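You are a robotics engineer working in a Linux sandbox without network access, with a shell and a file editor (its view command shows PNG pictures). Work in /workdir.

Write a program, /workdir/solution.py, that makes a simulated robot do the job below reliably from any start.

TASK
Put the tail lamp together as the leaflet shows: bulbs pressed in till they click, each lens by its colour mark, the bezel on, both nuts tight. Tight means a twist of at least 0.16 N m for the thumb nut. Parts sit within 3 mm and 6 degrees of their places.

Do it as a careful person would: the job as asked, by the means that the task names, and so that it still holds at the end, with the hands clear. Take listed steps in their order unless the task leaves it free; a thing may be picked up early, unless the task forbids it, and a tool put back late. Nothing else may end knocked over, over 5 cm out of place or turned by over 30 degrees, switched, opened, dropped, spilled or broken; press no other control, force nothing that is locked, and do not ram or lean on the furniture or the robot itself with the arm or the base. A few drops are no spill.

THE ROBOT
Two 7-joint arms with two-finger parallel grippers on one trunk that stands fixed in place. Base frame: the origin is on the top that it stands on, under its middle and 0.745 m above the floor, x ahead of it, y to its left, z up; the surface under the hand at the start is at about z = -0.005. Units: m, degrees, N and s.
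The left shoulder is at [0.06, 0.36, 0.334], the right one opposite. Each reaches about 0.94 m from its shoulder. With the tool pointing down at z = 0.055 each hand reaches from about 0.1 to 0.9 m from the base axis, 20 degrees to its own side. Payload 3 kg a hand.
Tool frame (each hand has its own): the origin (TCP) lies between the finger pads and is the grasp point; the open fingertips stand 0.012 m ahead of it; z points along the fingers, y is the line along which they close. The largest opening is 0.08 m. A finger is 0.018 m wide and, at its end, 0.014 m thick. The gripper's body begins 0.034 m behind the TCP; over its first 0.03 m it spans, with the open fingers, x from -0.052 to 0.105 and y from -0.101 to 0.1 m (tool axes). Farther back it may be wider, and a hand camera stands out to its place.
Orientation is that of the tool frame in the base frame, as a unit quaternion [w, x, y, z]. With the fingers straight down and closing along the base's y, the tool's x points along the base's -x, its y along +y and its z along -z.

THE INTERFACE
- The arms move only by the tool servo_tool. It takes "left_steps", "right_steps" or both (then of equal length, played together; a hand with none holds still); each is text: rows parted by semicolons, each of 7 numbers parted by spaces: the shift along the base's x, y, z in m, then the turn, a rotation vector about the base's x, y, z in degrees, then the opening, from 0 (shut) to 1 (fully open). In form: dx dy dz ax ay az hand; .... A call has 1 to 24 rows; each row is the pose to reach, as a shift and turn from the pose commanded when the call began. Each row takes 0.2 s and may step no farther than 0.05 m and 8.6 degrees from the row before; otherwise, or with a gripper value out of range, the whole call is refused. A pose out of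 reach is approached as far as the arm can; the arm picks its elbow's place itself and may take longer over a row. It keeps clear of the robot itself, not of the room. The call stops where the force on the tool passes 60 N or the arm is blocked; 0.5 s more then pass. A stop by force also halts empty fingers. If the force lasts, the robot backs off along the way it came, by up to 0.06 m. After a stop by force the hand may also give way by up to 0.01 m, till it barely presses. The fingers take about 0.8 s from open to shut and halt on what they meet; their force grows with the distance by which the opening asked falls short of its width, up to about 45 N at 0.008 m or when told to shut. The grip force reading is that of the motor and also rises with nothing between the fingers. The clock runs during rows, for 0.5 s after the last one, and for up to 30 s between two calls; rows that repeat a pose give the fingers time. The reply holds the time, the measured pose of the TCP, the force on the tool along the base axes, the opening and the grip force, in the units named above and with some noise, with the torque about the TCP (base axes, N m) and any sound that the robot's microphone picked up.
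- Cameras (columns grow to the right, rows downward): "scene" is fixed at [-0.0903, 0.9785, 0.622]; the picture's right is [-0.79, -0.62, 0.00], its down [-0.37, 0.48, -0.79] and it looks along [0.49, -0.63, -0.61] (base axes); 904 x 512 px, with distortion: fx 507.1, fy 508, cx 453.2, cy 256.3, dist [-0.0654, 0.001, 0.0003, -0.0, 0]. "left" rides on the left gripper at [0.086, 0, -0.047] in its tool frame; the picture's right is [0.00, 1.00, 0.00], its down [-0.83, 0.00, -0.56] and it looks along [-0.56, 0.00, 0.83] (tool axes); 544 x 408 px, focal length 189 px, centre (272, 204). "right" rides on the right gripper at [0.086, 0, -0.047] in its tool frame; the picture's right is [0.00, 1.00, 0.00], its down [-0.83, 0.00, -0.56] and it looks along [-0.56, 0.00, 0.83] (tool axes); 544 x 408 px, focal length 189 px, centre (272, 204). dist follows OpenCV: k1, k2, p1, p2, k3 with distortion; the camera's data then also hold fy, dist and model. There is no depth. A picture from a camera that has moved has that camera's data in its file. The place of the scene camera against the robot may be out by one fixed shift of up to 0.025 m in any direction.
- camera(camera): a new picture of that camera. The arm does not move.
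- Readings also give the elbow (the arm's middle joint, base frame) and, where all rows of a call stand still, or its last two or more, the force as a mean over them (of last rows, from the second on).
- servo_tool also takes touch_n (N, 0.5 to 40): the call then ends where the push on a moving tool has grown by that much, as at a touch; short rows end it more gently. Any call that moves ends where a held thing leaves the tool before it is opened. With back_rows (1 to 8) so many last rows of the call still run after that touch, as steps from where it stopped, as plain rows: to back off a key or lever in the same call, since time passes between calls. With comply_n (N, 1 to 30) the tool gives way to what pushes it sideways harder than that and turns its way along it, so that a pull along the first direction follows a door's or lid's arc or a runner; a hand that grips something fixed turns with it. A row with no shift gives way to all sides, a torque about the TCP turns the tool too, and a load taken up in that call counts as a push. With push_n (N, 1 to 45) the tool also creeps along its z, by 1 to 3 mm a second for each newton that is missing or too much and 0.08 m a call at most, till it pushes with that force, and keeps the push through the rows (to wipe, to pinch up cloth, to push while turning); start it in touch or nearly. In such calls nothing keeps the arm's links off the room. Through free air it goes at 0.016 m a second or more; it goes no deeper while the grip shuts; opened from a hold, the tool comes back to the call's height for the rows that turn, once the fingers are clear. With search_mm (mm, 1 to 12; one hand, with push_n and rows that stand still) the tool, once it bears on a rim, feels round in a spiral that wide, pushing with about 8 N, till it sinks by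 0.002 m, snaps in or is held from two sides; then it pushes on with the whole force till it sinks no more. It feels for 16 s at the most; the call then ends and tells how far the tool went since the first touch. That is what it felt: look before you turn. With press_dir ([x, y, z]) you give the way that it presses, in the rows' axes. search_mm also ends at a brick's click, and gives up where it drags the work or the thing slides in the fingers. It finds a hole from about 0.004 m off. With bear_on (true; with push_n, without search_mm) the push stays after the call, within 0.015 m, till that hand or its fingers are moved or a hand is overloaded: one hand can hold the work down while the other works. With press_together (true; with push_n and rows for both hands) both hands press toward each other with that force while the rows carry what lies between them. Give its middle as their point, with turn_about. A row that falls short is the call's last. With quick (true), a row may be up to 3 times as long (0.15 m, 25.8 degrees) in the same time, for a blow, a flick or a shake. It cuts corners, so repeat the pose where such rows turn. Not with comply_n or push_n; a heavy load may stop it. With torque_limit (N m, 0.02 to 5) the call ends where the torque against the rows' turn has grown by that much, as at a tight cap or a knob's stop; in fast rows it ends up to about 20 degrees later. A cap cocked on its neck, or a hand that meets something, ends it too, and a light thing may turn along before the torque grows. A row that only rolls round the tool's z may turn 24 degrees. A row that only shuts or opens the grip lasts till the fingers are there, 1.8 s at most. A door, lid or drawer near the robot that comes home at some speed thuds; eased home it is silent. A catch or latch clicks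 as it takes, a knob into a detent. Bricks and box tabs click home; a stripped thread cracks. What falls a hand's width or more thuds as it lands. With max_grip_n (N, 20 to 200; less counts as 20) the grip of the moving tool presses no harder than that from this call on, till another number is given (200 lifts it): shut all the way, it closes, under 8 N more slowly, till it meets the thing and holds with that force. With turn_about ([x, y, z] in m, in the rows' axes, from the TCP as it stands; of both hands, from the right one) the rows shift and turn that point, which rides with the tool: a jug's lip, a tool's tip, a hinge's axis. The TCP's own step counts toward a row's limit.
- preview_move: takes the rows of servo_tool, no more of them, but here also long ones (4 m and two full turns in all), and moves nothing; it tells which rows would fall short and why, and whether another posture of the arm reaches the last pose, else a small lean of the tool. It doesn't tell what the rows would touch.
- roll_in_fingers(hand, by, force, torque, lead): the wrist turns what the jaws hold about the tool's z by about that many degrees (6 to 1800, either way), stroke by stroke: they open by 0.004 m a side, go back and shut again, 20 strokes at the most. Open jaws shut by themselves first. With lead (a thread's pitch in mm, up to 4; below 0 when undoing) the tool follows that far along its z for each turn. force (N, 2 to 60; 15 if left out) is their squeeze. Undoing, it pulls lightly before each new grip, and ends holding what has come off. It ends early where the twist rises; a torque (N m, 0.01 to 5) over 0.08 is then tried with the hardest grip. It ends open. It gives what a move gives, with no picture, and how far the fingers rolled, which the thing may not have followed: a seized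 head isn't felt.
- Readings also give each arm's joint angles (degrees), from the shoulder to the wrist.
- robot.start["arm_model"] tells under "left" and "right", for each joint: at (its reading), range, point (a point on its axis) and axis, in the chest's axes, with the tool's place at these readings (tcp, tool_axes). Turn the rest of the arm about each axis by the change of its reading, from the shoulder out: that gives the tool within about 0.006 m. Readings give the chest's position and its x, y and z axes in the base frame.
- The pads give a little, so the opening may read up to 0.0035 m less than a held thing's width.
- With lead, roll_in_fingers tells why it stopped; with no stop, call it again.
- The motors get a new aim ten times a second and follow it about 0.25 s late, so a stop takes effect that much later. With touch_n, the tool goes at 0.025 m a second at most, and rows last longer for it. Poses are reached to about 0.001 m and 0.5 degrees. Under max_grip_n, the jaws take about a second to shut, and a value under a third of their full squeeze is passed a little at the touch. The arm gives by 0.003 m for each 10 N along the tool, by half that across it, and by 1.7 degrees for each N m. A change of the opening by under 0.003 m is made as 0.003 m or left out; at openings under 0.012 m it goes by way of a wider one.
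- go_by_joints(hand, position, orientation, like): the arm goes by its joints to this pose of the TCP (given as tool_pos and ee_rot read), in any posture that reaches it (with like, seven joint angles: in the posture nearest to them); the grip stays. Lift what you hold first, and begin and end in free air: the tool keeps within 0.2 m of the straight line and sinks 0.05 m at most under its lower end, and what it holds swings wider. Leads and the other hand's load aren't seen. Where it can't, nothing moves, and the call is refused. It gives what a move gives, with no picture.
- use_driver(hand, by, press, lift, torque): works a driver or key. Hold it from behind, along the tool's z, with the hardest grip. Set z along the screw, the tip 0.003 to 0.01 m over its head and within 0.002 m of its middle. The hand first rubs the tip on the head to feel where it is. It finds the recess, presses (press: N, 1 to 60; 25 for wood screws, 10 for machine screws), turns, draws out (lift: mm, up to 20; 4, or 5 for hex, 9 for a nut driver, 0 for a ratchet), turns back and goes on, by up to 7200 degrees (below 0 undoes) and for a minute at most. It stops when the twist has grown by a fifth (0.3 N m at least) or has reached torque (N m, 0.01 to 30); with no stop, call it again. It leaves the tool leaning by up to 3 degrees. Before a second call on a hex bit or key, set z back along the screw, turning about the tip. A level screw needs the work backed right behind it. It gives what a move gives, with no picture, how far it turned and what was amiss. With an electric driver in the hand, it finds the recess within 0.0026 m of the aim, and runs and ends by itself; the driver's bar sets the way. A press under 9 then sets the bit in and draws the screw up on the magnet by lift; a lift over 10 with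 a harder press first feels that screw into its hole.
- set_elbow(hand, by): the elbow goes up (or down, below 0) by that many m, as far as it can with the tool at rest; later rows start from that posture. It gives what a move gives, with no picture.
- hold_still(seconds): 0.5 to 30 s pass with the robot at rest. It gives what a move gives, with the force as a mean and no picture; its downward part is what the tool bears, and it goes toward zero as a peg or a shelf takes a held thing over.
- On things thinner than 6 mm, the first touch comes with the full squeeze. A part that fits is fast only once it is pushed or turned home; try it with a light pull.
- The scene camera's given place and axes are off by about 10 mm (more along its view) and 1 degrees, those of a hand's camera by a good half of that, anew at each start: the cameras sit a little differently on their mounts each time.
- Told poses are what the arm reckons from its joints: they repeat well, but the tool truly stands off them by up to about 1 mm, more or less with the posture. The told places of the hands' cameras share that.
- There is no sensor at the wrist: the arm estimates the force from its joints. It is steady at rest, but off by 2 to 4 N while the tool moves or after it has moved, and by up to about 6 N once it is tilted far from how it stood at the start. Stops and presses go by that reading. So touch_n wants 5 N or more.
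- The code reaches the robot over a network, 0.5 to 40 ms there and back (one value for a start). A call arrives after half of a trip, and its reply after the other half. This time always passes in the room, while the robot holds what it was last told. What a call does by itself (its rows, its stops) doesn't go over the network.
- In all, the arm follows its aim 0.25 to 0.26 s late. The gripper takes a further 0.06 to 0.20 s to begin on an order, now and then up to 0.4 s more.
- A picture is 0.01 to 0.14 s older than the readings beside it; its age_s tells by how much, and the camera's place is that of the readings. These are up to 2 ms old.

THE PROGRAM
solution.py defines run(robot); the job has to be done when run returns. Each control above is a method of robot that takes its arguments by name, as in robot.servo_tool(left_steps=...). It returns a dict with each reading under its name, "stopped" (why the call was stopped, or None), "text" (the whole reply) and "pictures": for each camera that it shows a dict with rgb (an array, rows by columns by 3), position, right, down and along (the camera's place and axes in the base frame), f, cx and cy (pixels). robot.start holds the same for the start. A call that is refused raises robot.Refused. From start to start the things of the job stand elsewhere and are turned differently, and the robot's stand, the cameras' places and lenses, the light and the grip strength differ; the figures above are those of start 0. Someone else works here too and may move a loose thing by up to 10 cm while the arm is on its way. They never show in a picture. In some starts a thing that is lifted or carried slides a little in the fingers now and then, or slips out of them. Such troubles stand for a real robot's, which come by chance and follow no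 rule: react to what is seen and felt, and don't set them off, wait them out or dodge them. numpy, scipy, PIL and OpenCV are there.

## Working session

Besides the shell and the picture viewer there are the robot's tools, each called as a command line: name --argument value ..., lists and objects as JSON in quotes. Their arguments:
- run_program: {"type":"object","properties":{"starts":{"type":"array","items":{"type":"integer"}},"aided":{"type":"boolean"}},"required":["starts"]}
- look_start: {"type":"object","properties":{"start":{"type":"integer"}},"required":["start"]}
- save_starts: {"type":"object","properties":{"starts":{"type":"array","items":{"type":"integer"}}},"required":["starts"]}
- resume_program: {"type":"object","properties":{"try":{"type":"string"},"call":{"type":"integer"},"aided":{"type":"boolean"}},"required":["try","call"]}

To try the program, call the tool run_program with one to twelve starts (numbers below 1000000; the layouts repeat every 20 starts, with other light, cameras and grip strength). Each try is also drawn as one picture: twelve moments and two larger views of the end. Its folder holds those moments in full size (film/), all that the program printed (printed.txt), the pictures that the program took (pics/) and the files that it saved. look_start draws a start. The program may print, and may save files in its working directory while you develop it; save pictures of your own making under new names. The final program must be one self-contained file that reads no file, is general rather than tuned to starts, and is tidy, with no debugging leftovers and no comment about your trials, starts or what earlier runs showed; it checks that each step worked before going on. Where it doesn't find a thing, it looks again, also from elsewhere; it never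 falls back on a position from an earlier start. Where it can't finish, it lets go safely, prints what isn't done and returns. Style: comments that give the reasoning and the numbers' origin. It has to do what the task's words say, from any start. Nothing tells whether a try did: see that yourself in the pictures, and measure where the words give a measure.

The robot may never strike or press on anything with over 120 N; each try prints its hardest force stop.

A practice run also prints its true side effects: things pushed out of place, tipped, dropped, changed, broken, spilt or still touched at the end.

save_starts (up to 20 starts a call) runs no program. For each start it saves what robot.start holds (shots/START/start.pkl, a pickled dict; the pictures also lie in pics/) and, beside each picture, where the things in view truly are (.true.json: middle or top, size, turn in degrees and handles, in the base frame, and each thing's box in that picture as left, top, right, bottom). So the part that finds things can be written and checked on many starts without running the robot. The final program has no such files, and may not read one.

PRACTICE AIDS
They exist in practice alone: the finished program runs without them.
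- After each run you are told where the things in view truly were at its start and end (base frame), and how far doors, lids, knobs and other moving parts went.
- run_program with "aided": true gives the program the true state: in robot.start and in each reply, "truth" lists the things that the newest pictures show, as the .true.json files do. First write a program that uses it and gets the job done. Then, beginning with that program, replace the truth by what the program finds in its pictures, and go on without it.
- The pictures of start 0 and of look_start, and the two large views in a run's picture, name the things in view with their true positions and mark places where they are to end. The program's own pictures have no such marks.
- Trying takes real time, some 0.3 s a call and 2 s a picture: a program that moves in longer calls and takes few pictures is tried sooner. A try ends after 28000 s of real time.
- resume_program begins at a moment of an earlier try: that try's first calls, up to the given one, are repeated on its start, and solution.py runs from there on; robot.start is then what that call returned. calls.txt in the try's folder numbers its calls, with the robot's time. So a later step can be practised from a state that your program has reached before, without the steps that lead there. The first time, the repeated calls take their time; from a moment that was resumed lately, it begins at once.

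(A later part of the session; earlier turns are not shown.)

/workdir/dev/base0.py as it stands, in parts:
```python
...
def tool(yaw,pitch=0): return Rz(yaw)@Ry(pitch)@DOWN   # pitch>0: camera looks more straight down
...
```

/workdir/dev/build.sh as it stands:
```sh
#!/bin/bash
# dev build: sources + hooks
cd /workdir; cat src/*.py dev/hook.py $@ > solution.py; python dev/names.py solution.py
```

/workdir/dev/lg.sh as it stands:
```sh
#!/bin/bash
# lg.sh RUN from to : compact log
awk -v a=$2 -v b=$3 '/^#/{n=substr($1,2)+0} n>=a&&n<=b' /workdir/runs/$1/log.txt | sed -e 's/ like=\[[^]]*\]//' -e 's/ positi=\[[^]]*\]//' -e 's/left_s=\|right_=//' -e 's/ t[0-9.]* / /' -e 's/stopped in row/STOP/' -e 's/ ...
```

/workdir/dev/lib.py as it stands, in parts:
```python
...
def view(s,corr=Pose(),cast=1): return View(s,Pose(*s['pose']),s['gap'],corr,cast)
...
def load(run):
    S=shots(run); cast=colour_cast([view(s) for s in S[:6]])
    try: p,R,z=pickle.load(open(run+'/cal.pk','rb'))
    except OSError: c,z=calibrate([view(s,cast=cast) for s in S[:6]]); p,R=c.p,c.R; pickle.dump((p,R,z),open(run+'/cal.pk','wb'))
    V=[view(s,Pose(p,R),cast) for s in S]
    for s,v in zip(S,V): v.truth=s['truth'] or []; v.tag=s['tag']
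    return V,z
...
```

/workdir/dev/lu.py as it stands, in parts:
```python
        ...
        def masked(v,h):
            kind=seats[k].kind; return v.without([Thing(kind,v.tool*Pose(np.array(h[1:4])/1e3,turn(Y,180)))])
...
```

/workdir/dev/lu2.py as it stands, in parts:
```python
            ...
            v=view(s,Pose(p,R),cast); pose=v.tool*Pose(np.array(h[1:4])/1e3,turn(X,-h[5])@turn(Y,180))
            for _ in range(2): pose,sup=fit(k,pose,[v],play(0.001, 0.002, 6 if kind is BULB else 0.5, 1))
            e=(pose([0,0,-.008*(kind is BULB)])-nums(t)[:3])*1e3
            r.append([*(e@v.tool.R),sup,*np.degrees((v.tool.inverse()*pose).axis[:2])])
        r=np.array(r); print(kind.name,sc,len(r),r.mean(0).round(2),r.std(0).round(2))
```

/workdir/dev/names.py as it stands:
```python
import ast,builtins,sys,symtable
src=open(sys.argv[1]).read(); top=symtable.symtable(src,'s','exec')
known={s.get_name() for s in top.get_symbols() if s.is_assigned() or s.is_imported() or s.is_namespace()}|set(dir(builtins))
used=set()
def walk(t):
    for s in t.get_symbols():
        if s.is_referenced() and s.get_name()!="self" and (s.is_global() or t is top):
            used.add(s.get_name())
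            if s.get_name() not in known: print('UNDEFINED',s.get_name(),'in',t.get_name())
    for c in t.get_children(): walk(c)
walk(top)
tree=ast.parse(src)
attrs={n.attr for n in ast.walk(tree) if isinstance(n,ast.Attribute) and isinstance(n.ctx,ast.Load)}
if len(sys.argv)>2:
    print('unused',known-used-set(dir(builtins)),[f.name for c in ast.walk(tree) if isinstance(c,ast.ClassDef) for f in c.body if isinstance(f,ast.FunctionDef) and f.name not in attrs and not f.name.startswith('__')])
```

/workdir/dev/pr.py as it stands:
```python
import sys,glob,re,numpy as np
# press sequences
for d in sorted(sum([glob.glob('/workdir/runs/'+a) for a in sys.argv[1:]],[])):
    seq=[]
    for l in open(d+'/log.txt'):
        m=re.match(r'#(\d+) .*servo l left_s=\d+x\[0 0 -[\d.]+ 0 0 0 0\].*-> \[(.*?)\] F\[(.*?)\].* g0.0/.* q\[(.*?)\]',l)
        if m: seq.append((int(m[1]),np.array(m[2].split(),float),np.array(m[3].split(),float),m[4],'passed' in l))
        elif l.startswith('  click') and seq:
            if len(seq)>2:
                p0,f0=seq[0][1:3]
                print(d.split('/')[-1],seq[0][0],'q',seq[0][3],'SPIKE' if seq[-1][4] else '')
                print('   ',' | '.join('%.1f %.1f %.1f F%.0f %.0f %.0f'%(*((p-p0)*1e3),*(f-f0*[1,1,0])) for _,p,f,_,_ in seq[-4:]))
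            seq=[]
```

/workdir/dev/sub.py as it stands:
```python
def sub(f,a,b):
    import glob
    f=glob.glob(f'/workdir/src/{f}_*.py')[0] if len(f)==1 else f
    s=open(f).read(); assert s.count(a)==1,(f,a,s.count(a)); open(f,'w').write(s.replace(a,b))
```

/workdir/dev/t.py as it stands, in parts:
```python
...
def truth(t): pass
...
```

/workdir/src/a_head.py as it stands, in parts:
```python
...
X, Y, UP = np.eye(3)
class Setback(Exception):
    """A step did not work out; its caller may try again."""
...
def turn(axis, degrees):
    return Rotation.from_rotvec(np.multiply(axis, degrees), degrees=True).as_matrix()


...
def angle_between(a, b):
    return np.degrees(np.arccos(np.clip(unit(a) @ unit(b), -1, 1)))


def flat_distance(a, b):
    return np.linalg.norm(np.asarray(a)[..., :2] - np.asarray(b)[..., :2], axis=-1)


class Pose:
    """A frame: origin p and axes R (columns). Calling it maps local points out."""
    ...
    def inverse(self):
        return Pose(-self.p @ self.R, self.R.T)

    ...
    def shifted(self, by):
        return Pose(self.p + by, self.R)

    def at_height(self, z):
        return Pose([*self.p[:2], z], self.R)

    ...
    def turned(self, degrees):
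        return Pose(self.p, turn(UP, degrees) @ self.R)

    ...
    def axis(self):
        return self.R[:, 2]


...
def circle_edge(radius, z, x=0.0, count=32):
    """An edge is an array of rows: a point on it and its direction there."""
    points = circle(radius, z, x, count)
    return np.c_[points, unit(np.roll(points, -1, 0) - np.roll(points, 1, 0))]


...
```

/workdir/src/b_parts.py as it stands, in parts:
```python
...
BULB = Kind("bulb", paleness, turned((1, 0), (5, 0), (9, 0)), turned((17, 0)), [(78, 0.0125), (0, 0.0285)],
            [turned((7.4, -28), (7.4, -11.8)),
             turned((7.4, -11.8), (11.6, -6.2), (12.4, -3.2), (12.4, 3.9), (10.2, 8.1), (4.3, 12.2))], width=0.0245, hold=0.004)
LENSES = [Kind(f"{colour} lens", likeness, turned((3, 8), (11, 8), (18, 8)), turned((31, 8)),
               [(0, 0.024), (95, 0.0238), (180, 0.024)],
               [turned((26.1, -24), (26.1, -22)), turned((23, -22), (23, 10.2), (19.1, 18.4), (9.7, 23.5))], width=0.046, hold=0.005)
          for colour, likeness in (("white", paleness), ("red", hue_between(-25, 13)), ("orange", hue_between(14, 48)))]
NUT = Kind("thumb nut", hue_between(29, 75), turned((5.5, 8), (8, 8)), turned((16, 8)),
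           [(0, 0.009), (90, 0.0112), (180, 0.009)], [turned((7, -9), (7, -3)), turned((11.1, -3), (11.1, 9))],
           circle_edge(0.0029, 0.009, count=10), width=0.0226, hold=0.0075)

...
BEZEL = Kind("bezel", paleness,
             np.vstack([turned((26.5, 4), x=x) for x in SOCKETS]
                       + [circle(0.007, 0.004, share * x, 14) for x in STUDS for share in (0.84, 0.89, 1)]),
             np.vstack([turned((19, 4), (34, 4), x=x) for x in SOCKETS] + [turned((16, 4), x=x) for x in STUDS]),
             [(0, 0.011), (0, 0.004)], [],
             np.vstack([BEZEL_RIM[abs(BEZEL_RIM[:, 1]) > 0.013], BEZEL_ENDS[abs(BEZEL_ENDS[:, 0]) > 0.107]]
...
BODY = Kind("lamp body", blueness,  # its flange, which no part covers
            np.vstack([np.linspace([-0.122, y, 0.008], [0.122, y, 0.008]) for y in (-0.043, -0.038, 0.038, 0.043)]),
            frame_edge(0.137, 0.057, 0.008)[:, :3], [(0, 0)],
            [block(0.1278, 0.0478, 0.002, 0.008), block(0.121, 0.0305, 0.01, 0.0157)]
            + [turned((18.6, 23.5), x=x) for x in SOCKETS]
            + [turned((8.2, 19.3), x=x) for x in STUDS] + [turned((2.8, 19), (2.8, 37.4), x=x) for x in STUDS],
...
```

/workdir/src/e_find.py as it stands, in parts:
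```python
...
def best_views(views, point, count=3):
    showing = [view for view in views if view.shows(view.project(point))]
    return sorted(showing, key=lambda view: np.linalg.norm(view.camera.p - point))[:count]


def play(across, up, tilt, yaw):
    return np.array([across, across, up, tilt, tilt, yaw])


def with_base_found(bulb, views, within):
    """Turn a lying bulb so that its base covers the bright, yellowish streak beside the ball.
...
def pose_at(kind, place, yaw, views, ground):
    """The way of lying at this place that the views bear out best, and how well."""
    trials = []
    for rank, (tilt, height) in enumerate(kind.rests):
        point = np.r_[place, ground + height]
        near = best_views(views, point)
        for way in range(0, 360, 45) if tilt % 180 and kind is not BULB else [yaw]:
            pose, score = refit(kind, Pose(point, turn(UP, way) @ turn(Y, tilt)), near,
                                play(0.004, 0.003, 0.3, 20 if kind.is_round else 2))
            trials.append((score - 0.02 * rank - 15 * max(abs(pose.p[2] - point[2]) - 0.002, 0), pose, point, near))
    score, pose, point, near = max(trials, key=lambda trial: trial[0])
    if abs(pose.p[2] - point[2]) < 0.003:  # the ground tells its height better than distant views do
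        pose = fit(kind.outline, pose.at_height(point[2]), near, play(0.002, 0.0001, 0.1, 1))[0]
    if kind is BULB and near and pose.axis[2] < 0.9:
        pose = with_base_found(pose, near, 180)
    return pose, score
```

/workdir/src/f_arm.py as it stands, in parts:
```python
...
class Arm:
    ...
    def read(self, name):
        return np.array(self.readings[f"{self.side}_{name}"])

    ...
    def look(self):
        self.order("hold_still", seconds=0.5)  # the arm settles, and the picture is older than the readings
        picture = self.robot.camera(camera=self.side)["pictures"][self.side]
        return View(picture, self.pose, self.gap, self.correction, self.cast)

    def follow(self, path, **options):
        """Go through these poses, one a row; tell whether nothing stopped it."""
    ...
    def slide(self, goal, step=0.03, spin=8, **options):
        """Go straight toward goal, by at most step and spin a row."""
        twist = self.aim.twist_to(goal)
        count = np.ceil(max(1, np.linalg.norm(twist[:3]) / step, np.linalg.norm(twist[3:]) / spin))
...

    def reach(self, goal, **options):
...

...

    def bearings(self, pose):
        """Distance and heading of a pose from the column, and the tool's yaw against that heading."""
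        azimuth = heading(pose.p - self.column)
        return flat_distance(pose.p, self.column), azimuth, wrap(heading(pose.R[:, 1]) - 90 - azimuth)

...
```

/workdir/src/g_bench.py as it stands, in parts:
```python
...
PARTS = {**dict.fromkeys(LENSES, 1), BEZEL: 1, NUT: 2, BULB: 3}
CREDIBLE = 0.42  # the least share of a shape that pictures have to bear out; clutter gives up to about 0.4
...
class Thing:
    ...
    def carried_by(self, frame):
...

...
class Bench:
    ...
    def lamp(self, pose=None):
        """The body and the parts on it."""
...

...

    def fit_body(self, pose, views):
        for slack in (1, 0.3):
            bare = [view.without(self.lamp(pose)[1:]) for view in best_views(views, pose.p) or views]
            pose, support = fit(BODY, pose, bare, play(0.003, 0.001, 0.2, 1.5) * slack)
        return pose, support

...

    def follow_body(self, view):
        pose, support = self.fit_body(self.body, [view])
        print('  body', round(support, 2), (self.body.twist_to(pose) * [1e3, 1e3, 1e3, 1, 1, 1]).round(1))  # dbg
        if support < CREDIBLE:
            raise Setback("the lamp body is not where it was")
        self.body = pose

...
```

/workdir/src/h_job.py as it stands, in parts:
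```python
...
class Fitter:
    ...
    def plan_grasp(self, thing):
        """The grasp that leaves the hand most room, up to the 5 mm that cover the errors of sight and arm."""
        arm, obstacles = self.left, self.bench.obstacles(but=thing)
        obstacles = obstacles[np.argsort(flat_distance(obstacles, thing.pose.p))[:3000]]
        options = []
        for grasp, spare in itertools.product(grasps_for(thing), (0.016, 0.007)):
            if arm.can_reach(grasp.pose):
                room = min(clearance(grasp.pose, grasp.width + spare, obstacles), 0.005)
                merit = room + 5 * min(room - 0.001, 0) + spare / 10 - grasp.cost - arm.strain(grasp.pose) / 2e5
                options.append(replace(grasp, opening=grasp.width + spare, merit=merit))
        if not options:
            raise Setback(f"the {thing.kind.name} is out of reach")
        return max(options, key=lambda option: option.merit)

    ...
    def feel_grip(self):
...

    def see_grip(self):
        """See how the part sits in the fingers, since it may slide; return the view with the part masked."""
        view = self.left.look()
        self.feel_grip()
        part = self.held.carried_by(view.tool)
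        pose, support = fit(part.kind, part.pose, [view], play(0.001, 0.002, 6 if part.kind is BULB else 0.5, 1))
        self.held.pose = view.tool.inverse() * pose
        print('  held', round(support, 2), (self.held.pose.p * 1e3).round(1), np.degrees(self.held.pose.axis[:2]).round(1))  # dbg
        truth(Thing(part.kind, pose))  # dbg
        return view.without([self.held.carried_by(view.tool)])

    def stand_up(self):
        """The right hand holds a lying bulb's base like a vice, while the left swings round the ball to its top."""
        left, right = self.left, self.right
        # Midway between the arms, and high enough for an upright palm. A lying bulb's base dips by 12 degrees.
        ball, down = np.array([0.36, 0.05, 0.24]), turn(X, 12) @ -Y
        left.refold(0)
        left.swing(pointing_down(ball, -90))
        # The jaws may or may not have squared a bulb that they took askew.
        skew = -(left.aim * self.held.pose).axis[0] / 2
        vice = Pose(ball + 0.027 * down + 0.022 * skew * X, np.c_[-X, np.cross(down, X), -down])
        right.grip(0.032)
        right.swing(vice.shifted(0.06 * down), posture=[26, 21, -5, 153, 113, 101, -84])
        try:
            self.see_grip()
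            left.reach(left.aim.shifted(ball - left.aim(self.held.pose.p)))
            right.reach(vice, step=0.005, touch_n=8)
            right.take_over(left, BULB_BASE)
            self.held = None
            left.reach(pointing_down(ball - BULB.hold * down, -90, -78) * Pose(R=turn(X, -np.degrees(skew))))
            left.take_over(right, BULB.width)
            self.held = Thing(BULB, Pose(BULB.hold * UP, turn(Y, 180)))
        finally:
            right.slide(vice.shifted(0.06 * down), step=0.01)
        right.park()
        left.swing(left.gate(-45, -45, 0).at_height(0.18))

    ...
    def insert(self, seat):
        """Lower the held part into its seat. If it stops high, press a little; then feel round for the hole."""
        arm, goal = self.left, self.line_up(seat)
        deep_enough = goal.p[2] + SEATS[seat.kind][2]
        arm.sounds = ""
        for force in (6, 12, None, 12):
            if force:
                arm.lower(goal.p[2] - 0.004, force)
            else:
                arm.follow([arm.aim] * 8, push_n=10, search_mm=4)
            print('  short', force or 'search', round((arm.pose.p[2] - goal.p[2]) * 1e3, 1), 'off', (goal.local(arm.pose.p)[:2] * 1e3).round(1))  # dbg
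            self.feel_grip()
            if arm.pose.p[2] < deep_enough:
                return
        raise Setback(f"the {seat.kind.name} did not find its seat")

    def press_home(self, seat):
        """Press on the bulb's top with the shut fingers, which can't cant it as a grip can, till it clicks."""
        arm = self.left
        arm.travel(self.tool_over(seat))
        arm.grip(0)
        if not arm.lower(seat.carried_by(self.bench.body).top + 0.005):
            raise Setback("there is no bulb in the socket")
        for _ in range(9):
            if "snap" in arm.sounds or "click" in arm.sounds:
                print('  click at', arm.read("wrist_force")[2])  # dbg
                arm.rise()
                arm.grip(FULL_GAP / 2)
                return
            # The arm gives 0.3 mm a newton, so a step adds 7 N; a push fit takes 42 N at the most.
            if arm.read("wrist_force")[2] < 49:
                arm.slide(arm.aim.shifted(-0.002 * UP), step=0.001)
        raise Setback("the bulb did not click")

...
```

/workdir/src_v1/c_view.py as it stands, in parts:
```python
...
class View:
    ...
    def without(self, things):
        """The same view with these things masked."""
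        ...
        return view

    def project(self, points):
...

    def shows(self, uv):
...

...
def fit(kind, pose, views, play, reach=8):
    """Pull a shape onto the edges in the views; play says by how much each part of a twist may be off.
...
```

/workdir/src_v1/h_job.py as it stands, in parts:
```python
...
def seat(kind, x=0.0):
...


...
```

```bash
cd /workdir && python - <<'E'
exec(open('dev/sub.py').read())
sub('b','''[turned((7.4, -28), (7.4, -11.8)),
             turned((7.4, -11.8), (11.6, -6.2), (12.4, -3.2), (12.4, 3.9), (10.2, 8.1), (4.3, 12.2))], width=0.0245, hold=0.004)''',
'''[turned((7.3, -27.6), (7.3, -11.6)),
             turned((7.3, -11.6), (11.45, -6.1), (12.2, -3.15), (12.2, 3.85), (10.05, 8), (4.25, 12))],
            width=0.0245, hold=0.004)''')
sub('b','''[turned((26.1, -24), (26.1, -22)), turned((23, -22), (23, 10.2), (19.1, 18.4), (9.7, 23.5))], width=0.046, hold=0.005)''',
'''[turned((26, -23.9), (26, -21.9)), turned((22.9, -21.9), (22.9, 10.15), (19, 18.3), (9.65, 23.4))],
               width=0.046, hold=0.005)''')
sub('b','''[turned((7, -9), (7, -3)), turned((11.1, -3), (11.1, 9))],
           circle_edge(0.0029, 0.009, count=10)''','''[turned((7.1, -9.15), (7.1, -3)), turned((11.25, -3), (11.25, 9.15))],
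           circle_edge(0.00295, 0.00915, count=10)''')

# sightings need enough outline
sub('e','''        pose = with_base_found(pose, near, 180)
    return pose, score
''','''        pose = with_base_found(pose, near, 180)
    # A glimpse between the masks proves little: together the views have to show the whole thing.
    in_sight = sum(view.shows(view.project(pose(kind.outside))).mean() for view in near)
    return pose, score * min(in_sight, 1) ** 2
''')

# body
sub('g','''    def fit_body(self, pose, views):
        for slack in (1, 0.3):
            bare = [view.without(self.lamp(pose)[1:]) for view in best_views(views, pose.p) or views]
            pose, support = fit(BODY, pose, bare, play(0.003, 0.001, 0.2, 1.5) * slack)
''','''    def fit_body(self, pose, views, slacks=(1, 0.2)):
        for slack in slacks:
            bare = [view.without(self.lamp(pose)[1:]) for view in best_views(views, pose.p) or views]
            pose, support = fit(BODY, pose, bare, play(0.003, 0.0001, 0.02, 1.5) * slack)
''')
sub('g','''    def follow_body(self, view):
        pose, support = self.fit_body(self.body, [view])
''','''    def follow_body(self, view, slacks=(1, 0.2)):
        pose, support = self.fit_body(self.body, [view], slacks)
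''')
sub('h','''        for _ in range(2):
            self.bench.follow_body(self.see_grip())
''','''        for slacks in ((1, 0.2), (0.2,)):  # from low down, few edges tell the body's place along its length
            self.bench.follow_body(self.see_grip(), slacks)
''')

# grasp room
sub('h','''        obstacles = obstacles[np.argsort(flat_distance(obstacles, thing.pose.p))[:3000]]
''','''        is_tall = obstacles[:, 2] > thing.pose.p[2] + 0.025  # only then can the palm meet it
        obstacles = obstacles[np.argsort(flat_distance(obstacles, thing.pose.p) - 0.07 * is_tall)[:3000]]
''')
sub('h','''                options.append(replace(grasp, opening=grasp.width + spare, merit=merit))
''','''                options += [replace(grasp, opening=grasp.width + spare, merit=merit)] * bool(room > -0.003)
''')

# press
sub('h','''            raise Setback("there is no bulb in the socket")
        for _ in range(9):''','''            raise Setback("there is no bulb in the socket")
        upright = arm.pose.p
        for _ in range(9):''')
sub('h','''            if arm.read("wrist_force")[2] < 49:
                arm.slide(arm.aim.shifted(-0.002 * UP), step=0.001)
''','''            # It also gives sideways, which is made up for: a leaning bulb snaps upright with a hard jolt.
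            if arm.read("wrist_force")[2] < 49:
                arm.slide(arm.aim.shifted(np.r_[1.3 * (upright - arm.pose.p)[:2], -0.002]), step=0.001)
''')

# bezel
sub('f','''    def bearings(self, pose):''','''    def wiggle_down(self, z):
        """Go down in a fine helix, so that a close-fitting part never rests long on an edge."""
        middle = self.aim
        helix = [middle.at_height(height).shifted(turn(UP, 60 * row) @ [0.0012, 0, 0])
                 for row, height in enumerate(np.arange(middle.p[2], z, -0.0003))]
        self.follow(helix + [middle.at_height(z)], touch_n=20)  # rubbing round inside the fit takes about 10 N

    def bearings(self, pose):''')
sub('h','''        arm.sounds = ""
        for force in (6, 12, None, 12):
''','''        arm.sounds, forces = "", (6, 12, None, 12)
        if seat.kind is BEZEL:
            # Caught on a lens or a stud it would tip in the fingers and jam, the worse the harder it is pressed.
            arm.reach(goal.shifted(0.039 * UP), step=0.005)
            arm.wiggle_down(goal.p[2] + 0.013)
            forces = (6, 12)
        for force in forces:
''')
sub('h','search_mm=4)','search_mm=5)')

sub('h','''        part = self.held.carried_by(view.tool)
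        pose, support = fit(part.kind, part.pose, [view], play(0.001, 0.002, 6 if part.kind is BULB else 0.5, 1))
        self.held.pose = view.tool.inverse() * pose
''','''        kind = self.held.kind

        def fit_from(pose):
            return fit(kind, pose, [view], play(0.001, 0.002, 6 if kind is BULB else 0.7, 1))

        pose, support = fit_from(view.tool * self.held.pose)
        if support < 0.6:  # it may have slid far along the pads, or tipped between them
            slides = [Pose([x, 0, z], turn(Y, tip)) for x in (-0.004, 0, 0.004) for z in (-0.004, 0, 0.004) for tip in range(-14, 15, 2)]
            pose, support = max((fit_from(view.tool * slide * self.held.pose) for slide in slides), key=lambda found: found[1])
        self.held.pose = view.tool.inverse() * pose
''')
sub('h','''        truth(Thing(part.kind, pose))  # dbg
''','''        truth(Thing(kind, pose))  # dbg
        if support < CREDIBLE:
            raise Setback(f"the {kind.name} is not seen as it should be in the fingers")
''')
E
cat > dev/x.py <<'E'
exec(open('dev/lib.py').read())
import re
nums=lambda s:[float(x) for x in re.findall(r'-?\d+\.?\d*',s)]
for s,p,R,cast,h,t,tb in pickle.load(open('dev/held.pk','rb')):
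    if h[0]>.64: continue
    kind=[k for k in PARTS if k.name in t][0]; v=view(s,Pose(p,R),cast); held=Pose([0,0,kind.hold],turn(Y,180)); t0=time.time()
    slides = [Pose([x, 0, z], turn(Y, tip)) for x in (-0.004, 0, 0.004) for z in (-0.004, 0, 0.004) for tip in range(-14, 15, 2)]
    pose,sup=max((fit(kind,v.tool*sl*held,[v],play(0.001, 0.002, 6 if kind is BULB else 0.7, 1)) for sl in slides),key=lambda f:f[1])
    print(kind.name,h[0],round(sup,2),((pose.p-nums(t)[:3])*1e3).round(1),round(angle_between(pose.axis,UP),1),nums(t)[6],round(time.time()-t0,1))
E
python dev/x.py
```

```text
orange lens 0.63 0.69 [ 0.  -1.3  0.4] 3.8 0.0 0.8
red lens 0.64 0.69 [-0.1  0.8  0.5] 0.6 0.0 0.9
red lens 0.63 0.67 [-0.   0.3  0.3] 0.3 0.0 0.8
white lens 0.63 0.64 [-0.4 -0.7 -0.6] 3.6 0.0 0.7
white lens 0.6 0.59 [-0.2 -0.5 -0.1] 3.6 0.0 0.8
bezel 0.35 0.76 [ 0.1 -0.6  0.7] 8.9 9.0 0.7
bezel 0.3 0.79 [-0.1 -0.6 -0.3] 8.9 9.0 0.7
bezel 0.22 0.86 [-0.2 -0.  -0.2] 9.5 10.0 0.7
bezel 0.26 0.85 [-0.1  0.  -0.3] 9.5 10.0 0.7
```

```bash
cd /workdir && python - <<'E'
exec(open('dev/sub.py').read())
s=open('src/h_job.py').read()
a=s.index('    def see_grip(self):'); b=s.index('    def stand_up(self):')
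s=s[:a]+'''    def see_grip(self):
        """See how the part sits in the fingers, since it may slide; return the view with the part masked."""
        view, kind, fits = self.left.look(), self.held.kind, []
        self.feel_grip()
        for x, z in itertools.product((0, -0.004, 0.004), repeat=2):
            start = view.tool * self.held.pose.shifted([x, 0, z])
            fits.append(fit(kind, start, [view], play(0.001, 0.002, 6 if kind is BULB else 0.5, 1)))
            if fits[0][1] > 0.55:  # it is about where it was
                break
        pose, support = max(fits, key=lambda found: found[1])
        self.held.pose = view.tool.inverse() * pose
        print('  held', round(support, 2), (self.held.pose.p * 1e3).round(1), np.degrees(self.held.pose.axis[:2]).round(1))  # dbg
        truth(Thing(kind, pose))  # dbg
        if support < CREDIBLE:
            raise Setback(f"the {kind.name} has shifted in the fingers")
        return view.without([self.held.carried_by(view.tool)])

'''+s[b:]
open('src/h_job.py','w').write(s)
E
dev/build.sh
```

```text
(no output)
```

run_program --starts '[10,7,5,11,12,13]' --aided true

```text
start 10: the program ran to its end; ended at 1367 s after 876 calls; force stops 0; side effects: none; picture: runs/030_start10/film.png
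truly, at the start (base frame, m): lamp body middle [0.404, 0.291, 0.01], turned -73.0 degrees; orange lens middle [0.41, 0.494, 0.019], turned -90.0 degrees; red lens middle [0.409, 0.664, 0.019], turned -90.0 degrees; white lens middle [0.419, 0.579, 0.019], turned -90.0 degrees; chrome bezel middle [0.37, -0.069, 0.006], turned 2.0 degrees; pearl bulb middle [0.244, 0.685, 0.006], turned 172.0 degrees; pearl bulb middle [0.284, 0.604, 0.006], turned -100.0 degrees; pearl bulb middle [0.336, 0.515, 0.006], turned -81.0 degrees; thumb nut middle [0.3, 0.465, 0.004], turned -34.0 degrees; thumb nut middle [0.353, -0.144, 0.004], turned -88.0 degrees; tail lamp leaflet middle [0.612, 0.219, 0.123], turned -92.0 degrees; black parts tray middle [0.369, 0.579, -0.002], turned -90.0 degrees; black parts tray middle [0.371, -0.099, -0.002], turned -88.0 degrees
truly, at the end (base frame, m): lamp body middle [0.392, 0.289, 0.01], turned -78.0 degrees; orange lens middle [0.381, 0.344, 0.031], turned -150.0 degrees; red lens middle [0.392, 0.29, 0.031], turned -160.0 degrees; white lens middle [0.404, 0.235, 0.031], turned -159.0 degrees; chrome bezel middle [0.392, 0.29, 0.014], turned 102.0 degrees; thumb nut middle [0.414, 0.184, 0.027], turned 150.0 degrees; thumb nut middle [0.37, 0.395, 0.027], turned -61.0 degrees; black parts tray middle [0.369, 0.579, -0.002], turned -90.0 degrees; red t-shirt middle [0.34, -0.334, 0.02], its own corners (two of the hem, then the upper outer ends) [[0.361, -0.345, -0.004], [0.332, -0.331, 0.048], [0.239, -0.334, -0.004], [0.436, -0.331, -0.004]], the middle of its top edge [0.248, -0.248, -0.002], 23% lying open; shallow basket middle [0.341, -0.321, 0.016], turned 0.0 degrees
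calls 876 shots 97 cpu 68

start 7: the program ran to its end; ended at 841 s after 574 calls; force stops 0; side effects: lamp lens white on the floor; picture: runs/030_start7/film.png
truly, at the start (base frame, m): lamp body middle [0.311, 0.12, 0.015], turned 166.0 degrees; orange lens middle [0.45, 0.356, 0.023], turned -96.0 degrees; red lens middle [0.467, 0.525, 0.023], turned -96.0 degrees; white lens middle [0.468, 0.44, 0.023], turned -96.0 degrees; chrome bezel middle [0.308, -0.194, 0.011], turned -4.0 degrees; pearl bulb middle [0.351, 0.531, 0.011], turned -61.0 degrees; pearl bulb middle [0.405, 0.489, 0.011], turned -71.0 degrees; pearl bulb middle [0.294, 0.408, 0.011], turned -119.0 degrees; thumb nut middle [0.354, 0.353, 0.009], turned -96.0 degrees; black parts tray middle [0.418, 0.445, 0.003], turned -96.0 degrees; tail lamp leaflet middle [0.616, 0.037, 0.128], turned -101.0 degrees
truly, at the end (base frame, m): lamp body middle [0.311, 0.12, 0.015], turned 166.0 degrees; orange lens middle [0.365, 0.106, 0.035], turned -93.0 degrees; red lens middle [0.311, 0.12, 0.035], turned -89.0 degrees; chrome bezel middle [0.308, -0.194, 0.011], turned -4.0 degrees; pearl bulb middle [0.257, 0.134, 0.032], turned 133.0 degrees; thumb nut middle [0.354, 0.353, 0.009], turned -96.0 degrees; red t-shirt middle [0.296, -0.461, 0.024], its own corners (two of the hem, then the upper outer ends) [[0.317, -0.474, 0.001], [0.289, -0.457, 0.052], [0.196, -0.45, 0.001], [0.392, -0.467, 0.001]], the middle of its top edge [0.214, -0.366, 0.003], 23% lying open; shallow basket middle [0.299, -0.448, 0.021], turned -6.0 degrees; black parts tray middle [0.418, 0.445, 0.003], turned -96.0 degrees
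calls 574 shots 101 cpu 103

start 5: the program ran to its end; ended at 715 s after 461 calls; force stops 0; side effects: none; picture: runs/030_start5/film.png
truly, at the start (base frame, m): lamp body middle [0.328, 0.159, 0.014], turned -135.0 degrees; orange lens middle [0.461, 0.455, 0.023], turned -96.0 degrees; red lens middle [0.477, 0.624, 0.023], turned -96.0 degrees; white lens middle [0.479, 0.538, 0.023], turned -96.0 degrees; chrome bezel middle [0.343, -0.086, 0.01], turned -2.0 degrees; pearl bulb middle [0.399, 0.661, 0.01], turned 160.0 degrees; pearl bulb middle [0.366, 0.555, 0.01], turned -10.0 degrees; pearl bulb middle [0.371, 0.514, 0.02], turned -96.0 degrees; thumb nut middle [0.365, 0.451, 0.008], turned -96.0 degrees; thumb nut middle [0.321, -0.16, 0.008], turned -92.0 degrees; tail lamp leaflet middle [0.637, 0.154, 0.128], turned -94.0 degrees; black parts tray middle [0.429, 0.543, 0.002], turned -96.0 degrees; black parts tray middle [0.342, -0.116, 0.002], turned -92.0 degrees
truly, at the end (base frame, m): lamp body middle [0.328, 0.159, 0.014], turned -135.0 degrees; orange lens middle [0.238, -0.052, 0.023], turned -72.0 degrees; red lens middle [0.477, 0.624, 0.023], turned -96.0 degrees; white lens middle [0.479, 0.538, 0.023], turned -95.0 degrees; chrome bezel middle [0.343, -0.087, 0.01], turned 0.0 degrees; pearl bulb middle [0.289, 0.119, 0.032], turned -34.0 degrees; pearl bulb middle [0.328, 0.159, 0.032], turned -148.0 degrees; pearl bulb middle [0.367, 0.199, 0.032], turned 172.0 degrees; thumb nut middle [0.365, 0.451, 0.008], turned -95.0 degrees; thumb nut middle [0.321, -0.16, 0.008], turned -92.0 degrees; black parts tray middle [0.429, 0.543, 0.002], turned -95.0 degrees; red t-shirt middle [0.31, -0.363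, 0.024], its own corners (two of the hem, then the upper outer ends) [[0.331, -0.376, 0.001], [0.303, -0.359, 0.052], [0.211, -0.352, 0.0], [0.406, -0.369, 0.0]], the middle of its top edge [0.227, -0.268, 0.003], 23% lying open; shallow basket middle [0.313, -0.35, 0.02], turned -6.0 degrees
calls 461 shots 92 cpu 121

start 11: the program ran to its end; ended at 827 s after 549 calls; force stops 0; side effects: none; picture: runs/030_start11/film.png
truly, at the start (base frame, m): lamp body middle [0.283, 0.148, 0.018], turned 22.0 degrees; orange lens middle [0.357, 0.359, 0.027], turned -85.0 degrees; red lens middle [0.343, 0.528, 0.027], turned -85.0 degrees; white lens middle [0.36, 0.444, 0.027], turned -85.0 degrees; chrome bezel middle [0.329, -0.208, 0.014], turned 2.0 degrees; pearl bulb middle [0.285, 0.555, 0.015], turned 28.0 degrees; pearl bulb middle [0.254, 0.499, 0.015], turned -52.0 degrees; pearl bulb middle [0.299, 0.39, 0.015], turned 59.0 degrees; thumb nut middle [0.312, -0.284, 0.012], turned -88.0 degrees; tail lamp leaflet middle [0.586, 0.053, 0.132], turned -85.0 degrees; black parts tray middle [0.31, 0.44, 0.006], turned -85.0 degrees; black parts tray middle [0.33, -0.238, 0.006], turned -88.0 degrees
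truly, at the end (base frame, m): lamp body middle [0.283, 0.148, 0.018], turned 22.0 degrees; orange lens middle [0.231, 0.128, 0.039], turned 141.0 degrees; red lens middle [0.283, 0.148, 0.039], turned 101.0 degrees; white lens middle [0.335, 0.169, 0.039], turned -58.0 degrees; chrome bezel middle [0.284, 0.148, 0.022], turned -158.0 degrees; thumb nut middle [0.236, 0.318, 0.012], turned -57.0 degrees; thumb nut middle [0.312, -0.284, 0.012], turned -88.0 degrees; red t-shirt middle [0.354, -0.472, 0.028], its own corners (two of the hem, then the upper outer ends) [[0.376, -0.482, 0.005], [0.346, -0.47, 0.056], [0.253, -0.48, 0.004], [0.449, -0.462, 0.004]], the middle of its top edge [0.255, -0.394, 0.007], 23% lying open; shallow basket middle [0.354, -0.459, 0.024], turned 5.0 degrees; black parts tray middle [0.31, 0.44, 0.006], turned -85.0 degrees
calls 549 shots 84 cpu 70

start 12: the program ran to its end; ended at 707 s after 478 calls; force stops 0; side effects: none; picture: runs/030_start12/film.png
truly, at the start (base frame, m): lamp body middle [0.29, 0.156, 0.018], turned -138.0 degrees; orange lens middle [0.31, 0.464, 0.026], turned -88.0 degrees; red lens middle [0.304, 0.634, 0.026], turned -88.0 degrees; white lens middle [0.317, 0.549, 0.026], turned -88.0 degrees; chrome bezel middle [0.337, -0.109, 0.014], turned 2.0 degrees; pearl bulb middle [0.142, 0.602, 0.014], turned -132.0 degrees; pearl bulb middle [0.181, 0.559, 0.014], turned 77.0 degrees; pearl bulb middle [0.229, 0.531, 0.014], turned 127.0 degrees; thumb nut middle [0.223, 0.349, 0.008], turned 131.0 degrees; thumb nut middle [0.319, -0.184, 0.012], turned -88.0 degrees; tail lamp leaflet middle [0.568, 0.21, 0.131], turned -84.0 degrees; black parts tray middle [0.267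, 0.547, 0.006], turned -88.0 degrees; black parts tray middle [0.338, -0.139, 0.006], turned -88.0 degrees
truly, at the end (base frame, m): lamp body middle [0.29, 0.156, 0.018], turned -137.0 degrees; orange lens middle [0.331, 0.194, 0.038], turned 175.0 degrees; red lens middle [0.29, 0.156, 0.038], turned -56.0 degrees; white lens middle [0.28, -0.111, 0.034], turned 115.0 degrees; chrome bezel middle [0.337, -0.109, 0.014], turned 2.0 degrees; pearl bulb middle [0.249, 0.118, 0.035], turned 54.0 degrees; thumb nut middle [0.223, 0.349, 0.008], turned 131.0 degrees; thumb nut middle [0.319, -0.184, 0.012], turned -88.0 degrees; black parts tray middle [0.267, 0.547, 0.006], turned -88.0 degrees; red t-shirt middle [0.344, -0.378, 0.028], its own corners (two of the hem, then the upper outer ends) [[0.367, -0.386, 0.004], [0.337, -0.375, 0.055], [0.244, -0.387, 0.004], [0.439, -0.365, 0.004]], the middle of its top edge [0.244, -0.301, 0.006], 23% lying open; shallow basket middle [0.344, -0.365, 0.024], turned 6.0 degrees
calls 478 shots 77 cpu 70

start 13: the program ran to its end; ended at 1257 s after 820 calls; force stops 0; side effects: none; picture: runs/030_start13/film.png
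truly, at the start (base frame, m): lamp body middle [0.309, 0.364, 0.012], turned -171.0 degrees; orange lens middle [0.314, 0.56, 0.021], turned -80.0 degrees; red lens middle [0.284, 0.727, 0.021], turned -80.0 degrees; white lens middle [0.309, 0.645, 0.021], turned -80.0 degrees; chrome bezel middle [0.32, 0.001, 0.008], turned 18.0 degrees; pearl bulb middle [0.172, 0.734, 0.008], turned 31.0 degrees; pearl bulb middle [0.159, 0.687, 0.008], turned 98.0 degrees; pearl bulb middle [0.167, 0.612, 0.008], turned 75.0 degrees; thumb nut middle [0.202, 0.503, 0.006], turned 53.0 degrees; thumb nut middle [0.324, -0.076, 0.006], turned -72.0 degrees; tail lamp leaflet middle [0.568, 0.337, 0.126], turned -80.0 degrees; black parts tray middle [0.26, 0.636, 0.0], turned -80.0 degrees; black parts tray middle [0.329, -0.027, 0.0], turned -72.0 degrees
truly, at the end (base frame, m): lamp body middle [0.308, 0.324, 0.012], turned -121.0 degrees; orange lens middle [0.336, 0.372, 0.033], turned -179.0 degrees; red lens middle [0.308, 0.324, 0.033], turned -46.0 degrees; white lens middle [0.279, 0.276, 0.033], turned -27.0 degrees; chrome bezel middle [0.308, 0.324, 0.016], turned -121.0 degrees; thumb nut middle [0.253, 0.231, 0.029], turned -180.0 degrees; thumb nut middle [0.363, 0.417, 0.029], turned 76.0 degrees; black parts tray middle [0.26, 0.636, 0.0], turned -80.0 degrees; tail lamp leaflet middle [0.568, 0.337, 0.126], turned -80.0 degrees
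calls 820 shots 65 cpu 32
```

```bash
cd /workdir && python dev/sm.py '030*' | cut -c1-260; python dev/pr.py '030*'
```

```text
--- 030_start10
bulb: g6.5 r0.35 g0.5M r0.33 !#64 the bulb had to be moved into the open.
bulb: F3/3.4 g6.2 r0.31 h76 h87 h82 s2.6 click37.1 F70/1.0
bulb: g-2.5M r0.34 !#163 the bulb had to be moved into the open.
bulb: F5/2.6 g6.2 r0.32 h80 h81 h90 s2.6 click35.5 F62/0.8
bulb: g-8.7M r0.38 !#262 the bulb had to be moved into the open.
bulb: F14/3.6 g6.2 r0.31 h77 h85 h92 s11.7 s2.4 click40.4 F71/1.0
orang: g6.6 r0.38 h73 h68 s-0.2 F77/0.8
red: g6.6 r0.46 h75 h69 s-0.0 F62/0.3
white: g6.6 r0.42 h70 h70 s0.9 F60/1.4
bezel: g4.9 r0.53 h82 h81 s32.1 s32.4 !#476 the bezel did not find its seat.
bezel: h81[-3.4, -0.0, 12.8, -0.2, -0.0] h84[-3.4, -0.2, 12.9, -0.1, 0.1] s0.0 F80/0.8
thumb: g6.6 r0.58 [#531 LEFT TOOL] !#531 the thumb nut has slipped out of the fingers.
thumb: F0/4.4 g6.6 r0.58 h73 h75 s5.8...1.........1....1......1234 F79/0.3
thumb: g6.4 r0.26 h72 h80 s5.7........1....1..1......1.1..1234 F80/0.2
The tail lamp is assembled.
--- 030_start11
bulb: g6.0 r0.23 h97 h86 h89 s2.8 click28.6 F80/1.3
bulb: g-0.6M r0.24 !#129 the bulb had to be moved into the open.
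bulb: F11/3.4 g6.3 r0.40 h85 h85[1.0, -0.2, 8.0, -6.8, -0.1] h91 s2.4 click41.4 F80/1.1
bulb: g-2.9M r0.29 !#242 the bulb had to be moved into the open.
bulb: F6/1.3 g6.1 r0.39 h81 h86 h93 s2.4 click34.8 F82/1.2
orang: g6.6 r0.30 h72 h71 s0.2 F79/0.8
red: g6.6 r0.33 h76 h66 s0.3 F75/0.8
white: g6.6 r0.31 h77 h75 s-0.3 F76/0.5
bezel: g3.9 r0.63 h85[0.0, -0.4, 10.8, 0.2, -0.0] h87[-0.0, -0.1, 10.9, 0.3, 0.0] s-0.1 F80/0.6
thumb: !#467 the thumb nut is out of reach.
thumb: F0/2.4 !#494 the thumb nut is out of reach.
thumb: F0/2.5 !#512 the thumb nut is out of reach.
thumb: F0/7.8 !#530 the thumb nut is out of reach.
thumb: F0/2.8 !#548 the thumb nut is out of reach.
Not fitted: 2 thumb nut.
--- 030_start12
bulb: g2.4 r0.27 h76[-2.1, -0.1, 4.1, 51.1, -25.4] h82 h81 s11.8 s1.5 click1.0 F71/1.0
bulb: g5.2 r0.22 h82 h62[0.3, 1.0, 7.0, -9.6, 1.4] h58[0.8, 0.6, 8.5, -6.7, 0.4] s13.5 s4.0 click23.8 F67/1.0
bulb: g-3.6M r0.24 !#196 the bulb had to be moved into the open.
bulb: F8/3.3 g6.6 r0.42 h80 h80[0.7, -0.0, 10.5, -3.5, -0.5] h89[1.4, 0.2, 10.8, -3.5, -0.2] s0.6 click2.2 F67/0.9
orang: g6.6 r0.27 h69 h66 s-0.4 F75/0.5
red: g6.6 r0.37 h69 h60 s0.4 F74/0.6
white: g6.6 r0.32 h62 h58[0.3, 0.1, 5.7, -0.1, 0.3] s0.3 F12/2.8 F16/4.3 !#405 the white lens is not seen on its seat. [#418  thud]
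white: F15/4.3 !#423 no white lens is to be seen.
white: F21/6.6 !#441 no white lens is to be seen.
white: F17/4.2 !#459 no white lens is to be seen.
white: F16/6.4 !#477 no white lens is to be seen.
Not fitted: 1 white lens, 1 bezel, 2 thumb nut.
--- 030_start13
bulb: g6.4 r0.25 g6.2 r0.34 h95 h91 h88 s2.8 click39.4 F70/0.9
bulb: g5.1 r0.27 h96 h87 h92 s2.6 click35.8 F63/1.0
bulb: g-3.5M r0.39 !#239 the bulb had to be moved into the open.
bulb: F7/5.7 g6.6 r0.32 h94 h84 h92 s11.0 s1.9 click34.3 F75/1.4
orang: g6.6 r0.32 h73 h75 s-0.2 F79/0.3
red: g6.6 r0.43 h78 h82 s-0.1 F76/0.1
white: g6.6 r0.38 h77 h77 s0.0 F83/0.7
bezel: g5.3 r0.44 h84 h86 s-0.1 F77/0.1
thumb: g6.6 r0.51 h79 h73 s5.6.....................1.1234 F84/0.2
thumb: g-10.0 r0.20 h78 h77 s5.8.....................12.123.1234 F76/0.3
The tail lamp is assembled.
--- 030_start5
bulb: g6.5 r0.35 h83 h88 s2.3 click21.5 F84/1.1
bulb: g1.2M r0.36 !#83 the bulb had to be moved into the open.
bulb: F4/5.0 g5.8 r0.35 h77 h82 h86 s2.4 click23.9 F78/1.1
bulb: g-3.7M r0.45 !#177 the bulb had to be moved into the open.
bulb: F4/3.3 g5.5 r0.35 fo0.58 [#211 LEFT TOOL] !#211 the bulb has slipped out of the fingers.
bulb: F0/4.4 g-4.4M r0.43 !#252 the bulb had to be moved into the open.
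bulb: F6/4.3 g5.4 r0.35 h80 h79 h81 s2.2 click38.0 F75/0.9
orang: g6.6 r0.41 fo0.18 !#338 the orange lens is not where it was.
orang: F0/6.3 !#358 no orange lens is to be seen.
orang: F0/5.5 g6.6 r0.47 h70 h72 s0.5 b0.54 F0/2.8 F0/7.8 !#424 the orange lens is not seen on its seat. [#437  thud]
orang: F0/5.7 !#442 no orange lens is to be seen.
orang: F0/6.4 !#460 no orange lens is to be seen.
Not fitted: 1 white lens, 1 red lens, 1 orange lens, 1 bezel, 2 thumb nut.
--- 030_start7
bulb: g-0.6M r0.37 !#42 the bulb had to be moved into the open.
bulb: F0/7.2 g6.4 r0.32 h89 h81 h88 s1.4 click33.9 F76/1.0
bulb: g-2.6M r0.34 !#141 the bulb had to be moved into the open.
bulb: F1/3.4 g6.6 r0.33 h94 h85 h95 s2.4 click31.9 F78/1.0
bulb: g-3.4M r0.24 !#247 the bulb had to be moved into the open.
bulb: F7/1.7 g6.1 r0.32 h96 h87 h85 s1.9 click36.1 F73/1.1
orang: g6.6 r0.39 fo0.28 !#357 the orange lens is not where it was.
orang: F0/6.4 g6.5 r0.34 h78 h77 s-0.6 F85/0.5
red: g6.6 r0.44 h75 h71 s-0.7 F81/0.4
white: g6.6 r0.42 h70 h70 s-0.6 F10/3.9 F22/6.3 !#501 the white lens is not seen on its seat.
white: F14/5.4 !#519 no white lens is to be seen. [#521  thud]
white: F17/5.4 !#537 no white lens is to be seen.
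white: F24/6.8 !#555 no white lens is to be seen.
white: F16/5.3 !#573 no white lens is to be seen.
Not fitted: 1 white lens, 1 bezel, 2 thumb nut.
030_start13 126 q -33 20 40 149 140 -20 -78 
    0.0 0.0 0.0 F0 0 1 | -0.1 -0.7 0.1 F-1 0 8 | 0.0 -0.1 0.0 F-1 -0 35
030_start7 327 q 78 22 -38 144 -143 -22 -6 
    0.0 0.0 0.0 F0 0 1 | 0.0 -0.1 -0.1 F-0 1 6 | 0.1 0.0 -0.3 F0 0 26
```

```bash
cd /workdir && dev/lg.sh 030_start12 376 392 200; echo; dev/lg.sh 030_start7 476 486 200; echo; dev/lg.sh 030_start5 399 408 200
```

```text
#376 l 1x[-0.0004 -0.0001 -0 -0.27 -0.11 0 0.69] -> [0.2492 0.1183 0.1137] F[1.3 -0.9 -0.7] Tz0.01 g0.0556/0.1 q[8 18 52 143 151 -30 -53]  head pan, tilt: [32.9, 64.2]
#378 shot 46
  body 0.62 [ 0.1 -0.  -0.   0.   0.  -0. ]
  filled 0.12 0.69 [-2.6  1.   0. ] 0.2
    truth white lens [0.245, 0.122, 0.108] err [  3.9  -3.6 -69.7] tilt 0 0.0 yaw 165.0 -137.2
#379 l 2x[-0.0256 0.0328 0.0063 0 0 0 0.69] -> [0.2238 0.1511 0.1197] F[0.6 -2.1 -0.3] Tz0.04 g0.0556/0.1 q[0 10 59 150 159 -26 -60]  head pan, tilt: [32.9, 64.2]
#380 go_by l -> [0.1924 0.5897 0.1197] F[2.3 -1.6 -0.2] Tz0.09 g0.0556/0.1 q[-105 9 50 149 164 -26 -67]  head pan, tilt: [32.9, 64.2]
#381 go_by l -> [0.1588 0.6486 0.1158] F[2.1 -1.9 0.9] Tz-0.04 g0.0556/0.1 q[-99 6 43 152 141 -19 -64]  head pan, tilt: [32.9, 64.2]
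#382 go_by l -> [0.1532 0.6987 0.124] F[0.8 -1.4 0.2] Tz-0.04 g0.0556/0.1 q[-92 4 36 155 116 -13 -59]  head pan, tilt: [32.9, 64.2]
#383 go_by l -> [0.1717 0.7301 0.1337] F[0.5 -2.6 -0.4] Tz0.08 g0.0556/0.0 q[-91 2 34 156 98 -6 -62]  head pan, tilt: [32.9, 64.2]
#384 go_by l -> [0.2001 0.7367 0.1404] F[-0.6 -2.0 -0.9] Tz0.01 g0.0556/0.1 q[-91 -1 33 160 71 1 -55]  head pan, tilt: [32.9, 64.2]
#385 go_by l -> [0.224 0.7195 0.139] F[0.7 0.7 -0.3] Tz0.05 g0.0556/0.1 q[-71 -4 13 163 48 7 -52]  head pan, tilt: [32.9, 64.2]
#386 go_by l -> [0.2346 0.6877 0.1324] F[2.2 -0.9 -0.6] Tz0.13 g0.0556/0.0 q[-66 -6 6 165 22 14 -47]  head pan, tilt: [32.9, 64.2]
#387 go_by l -> [0.227 0.6496 0.1227] F[2.1 0.7 1.5] Tz0.07 g0.0556/0.0 q[-61 -9 1 168 0 21 -45]  head pan, tilt: [32.9, 64.2]
#388 go_by l -> [0.2499 0.6886 0.2398] F[-0.1 -0.6 -2.5] Tz-0.09 g0.0556/0.0 q[-63 -7 3 138 0 73 0]  head pan, tilt: [32.9, 64.2]
#390 shot 47
#391 go_by l -> [0.4045 0.5198 0.2398] F[1.0 0.8 -1.2] Tz0.04 g0.0556/0.1 q[-26 -7 1 138 0 74 0]  head pan, tilt: [32.9, 64.2]

#476 go_by l -> [0.1924 0.5894 0.12] F[3.1 0.3 0.3] Tz-0.16 g0.0554/0.0 q[-10 10 -55 150 -161 -26 12]  
#477 go_by l -> [0.2592 0.5909 0.1152] F[0.9 1.8 -1.9] Tz-0.19 g0.0554/0.0 q[-17 7 -47 152 -139 -20 5]  
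#478 go_by l -> [0.304 0.6131 0.1222] F[1.4 0.1 -2.1] Tz-0.21 g0.0554/0.1 q[-24 4 -40 155 -115 -13 -4]  
#479 go_by l -> [0.3217 0.645 0.1319] F[1.5 -0.6 -1.7] Tz-0.09 g0.0554/0.1 q[-29 2 -34 157 -94 -6 -11]  
#480 go_by l -> [0.313 0.6711 0.1375] F[0.8 0.4 -0.5] Tz-0.08 g0.0554/0.0 q[-29 -1 -34 160 -70 1 -20]  
#481 go_by l -> [0.287 0.6823 0.137] F[2.2 0.5 -1.7] Tz0.01 g0.0554/0.0 q[-42 -4 -19 163 -47 8 -28]  
#482 go_by l -> [0.2552 0.6749 0.1314] F[2.0 2.1 -0.8] Tz-0.02 g0.0554/0.0 q[-51 -6 -10 165 -23 14 -37]  
#483 go_by l -> [0.2268 0.6495 0.1226] F[1.5 1.9 0.4] Tz-0.18 g0.0554/0.0 q[-60 -9 0 168 0 21 -45]  
#484 go_by l -> [0.2499 0.689 0.2396] F[1.2 2.1 -1.4] Tz-0.06 g0.0554/0.0 q[-62 -7 2 138 0 73 0]  
#486 shot 71

#399 l 1x[-0.0001 -0.0002 -0 -0.03 -0.09 0.01 0] -> [0.3674 0.1978 0.088] F[1.5 -0.1 1.7] Tz-0.06 g0.0451/31.6 q[26 1 1 165 1 13 -108]  
#400 l 17x[0 0 -0.051 0 0 0 0] touch_=6 -> [0.3674 0.1979 0.0413] F[1.0 -0.6 1.7] Tz-0.13 g0.0451/32.8 q[26 12 1 163 0 4 -107] STOP 17 changed 
  short 6 0.5 off [ 0.1 -0. ]
#401 l 1x[0 0 0 0 0 0 0.69] max_gr=200 -> [0.3675 0.1978 0.0414] F[1.3 -1.0 2.7] Tz-0.18 g0.055/0.1 q[26 12 1 163 0 4 -107]  
#402 l 4x[0 0 0.0737 0 0 0 0.69] -> [0.3669 0.1981 0.1148] F[1.1 1.0 0.2] Tz-0.16 g0.0552/0.0 q[25 -5 3 166 2 19 -108]  
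#403 l 1x[0.0009 0.0007 0 0.18 0.23 0 0.69] -> [0.3676 0.1988 0.1147] F[0.8 0.9 0.4] Tz-0.1 g0.0552/0.0 q[25 -5 3 166 2 19 -108]  
#405 shot 73
  body 0.54 [ 0.   0.1 -0.  -0.   0.   0. ]
  filled 0.0 0.0 [ 2.7 -0.9  0. ] 0.2
    truth orange lens [0.365, 0.203, 0.109] err [  3.3  -4.4 -73.4] tilt 2 0.0 yaw 157.0 -134.6
#406 l 1x[-0.0116 0.0061 0.01 -0 0 0 0.69] -> [0.3569 0.2053 0.1249] F[1.5 -0.1 1.3] Tz-0.14 g0.0552/0.1 q[25 -9 3 168 2 21 -108]  
#407 go_by l -> [0.2496 0.6895 0.2402] F[1.5 1.2 1.5] Tz-0.03 g0.0552/0.1 q[-58 -7 -2 138 0 74 0]  
```

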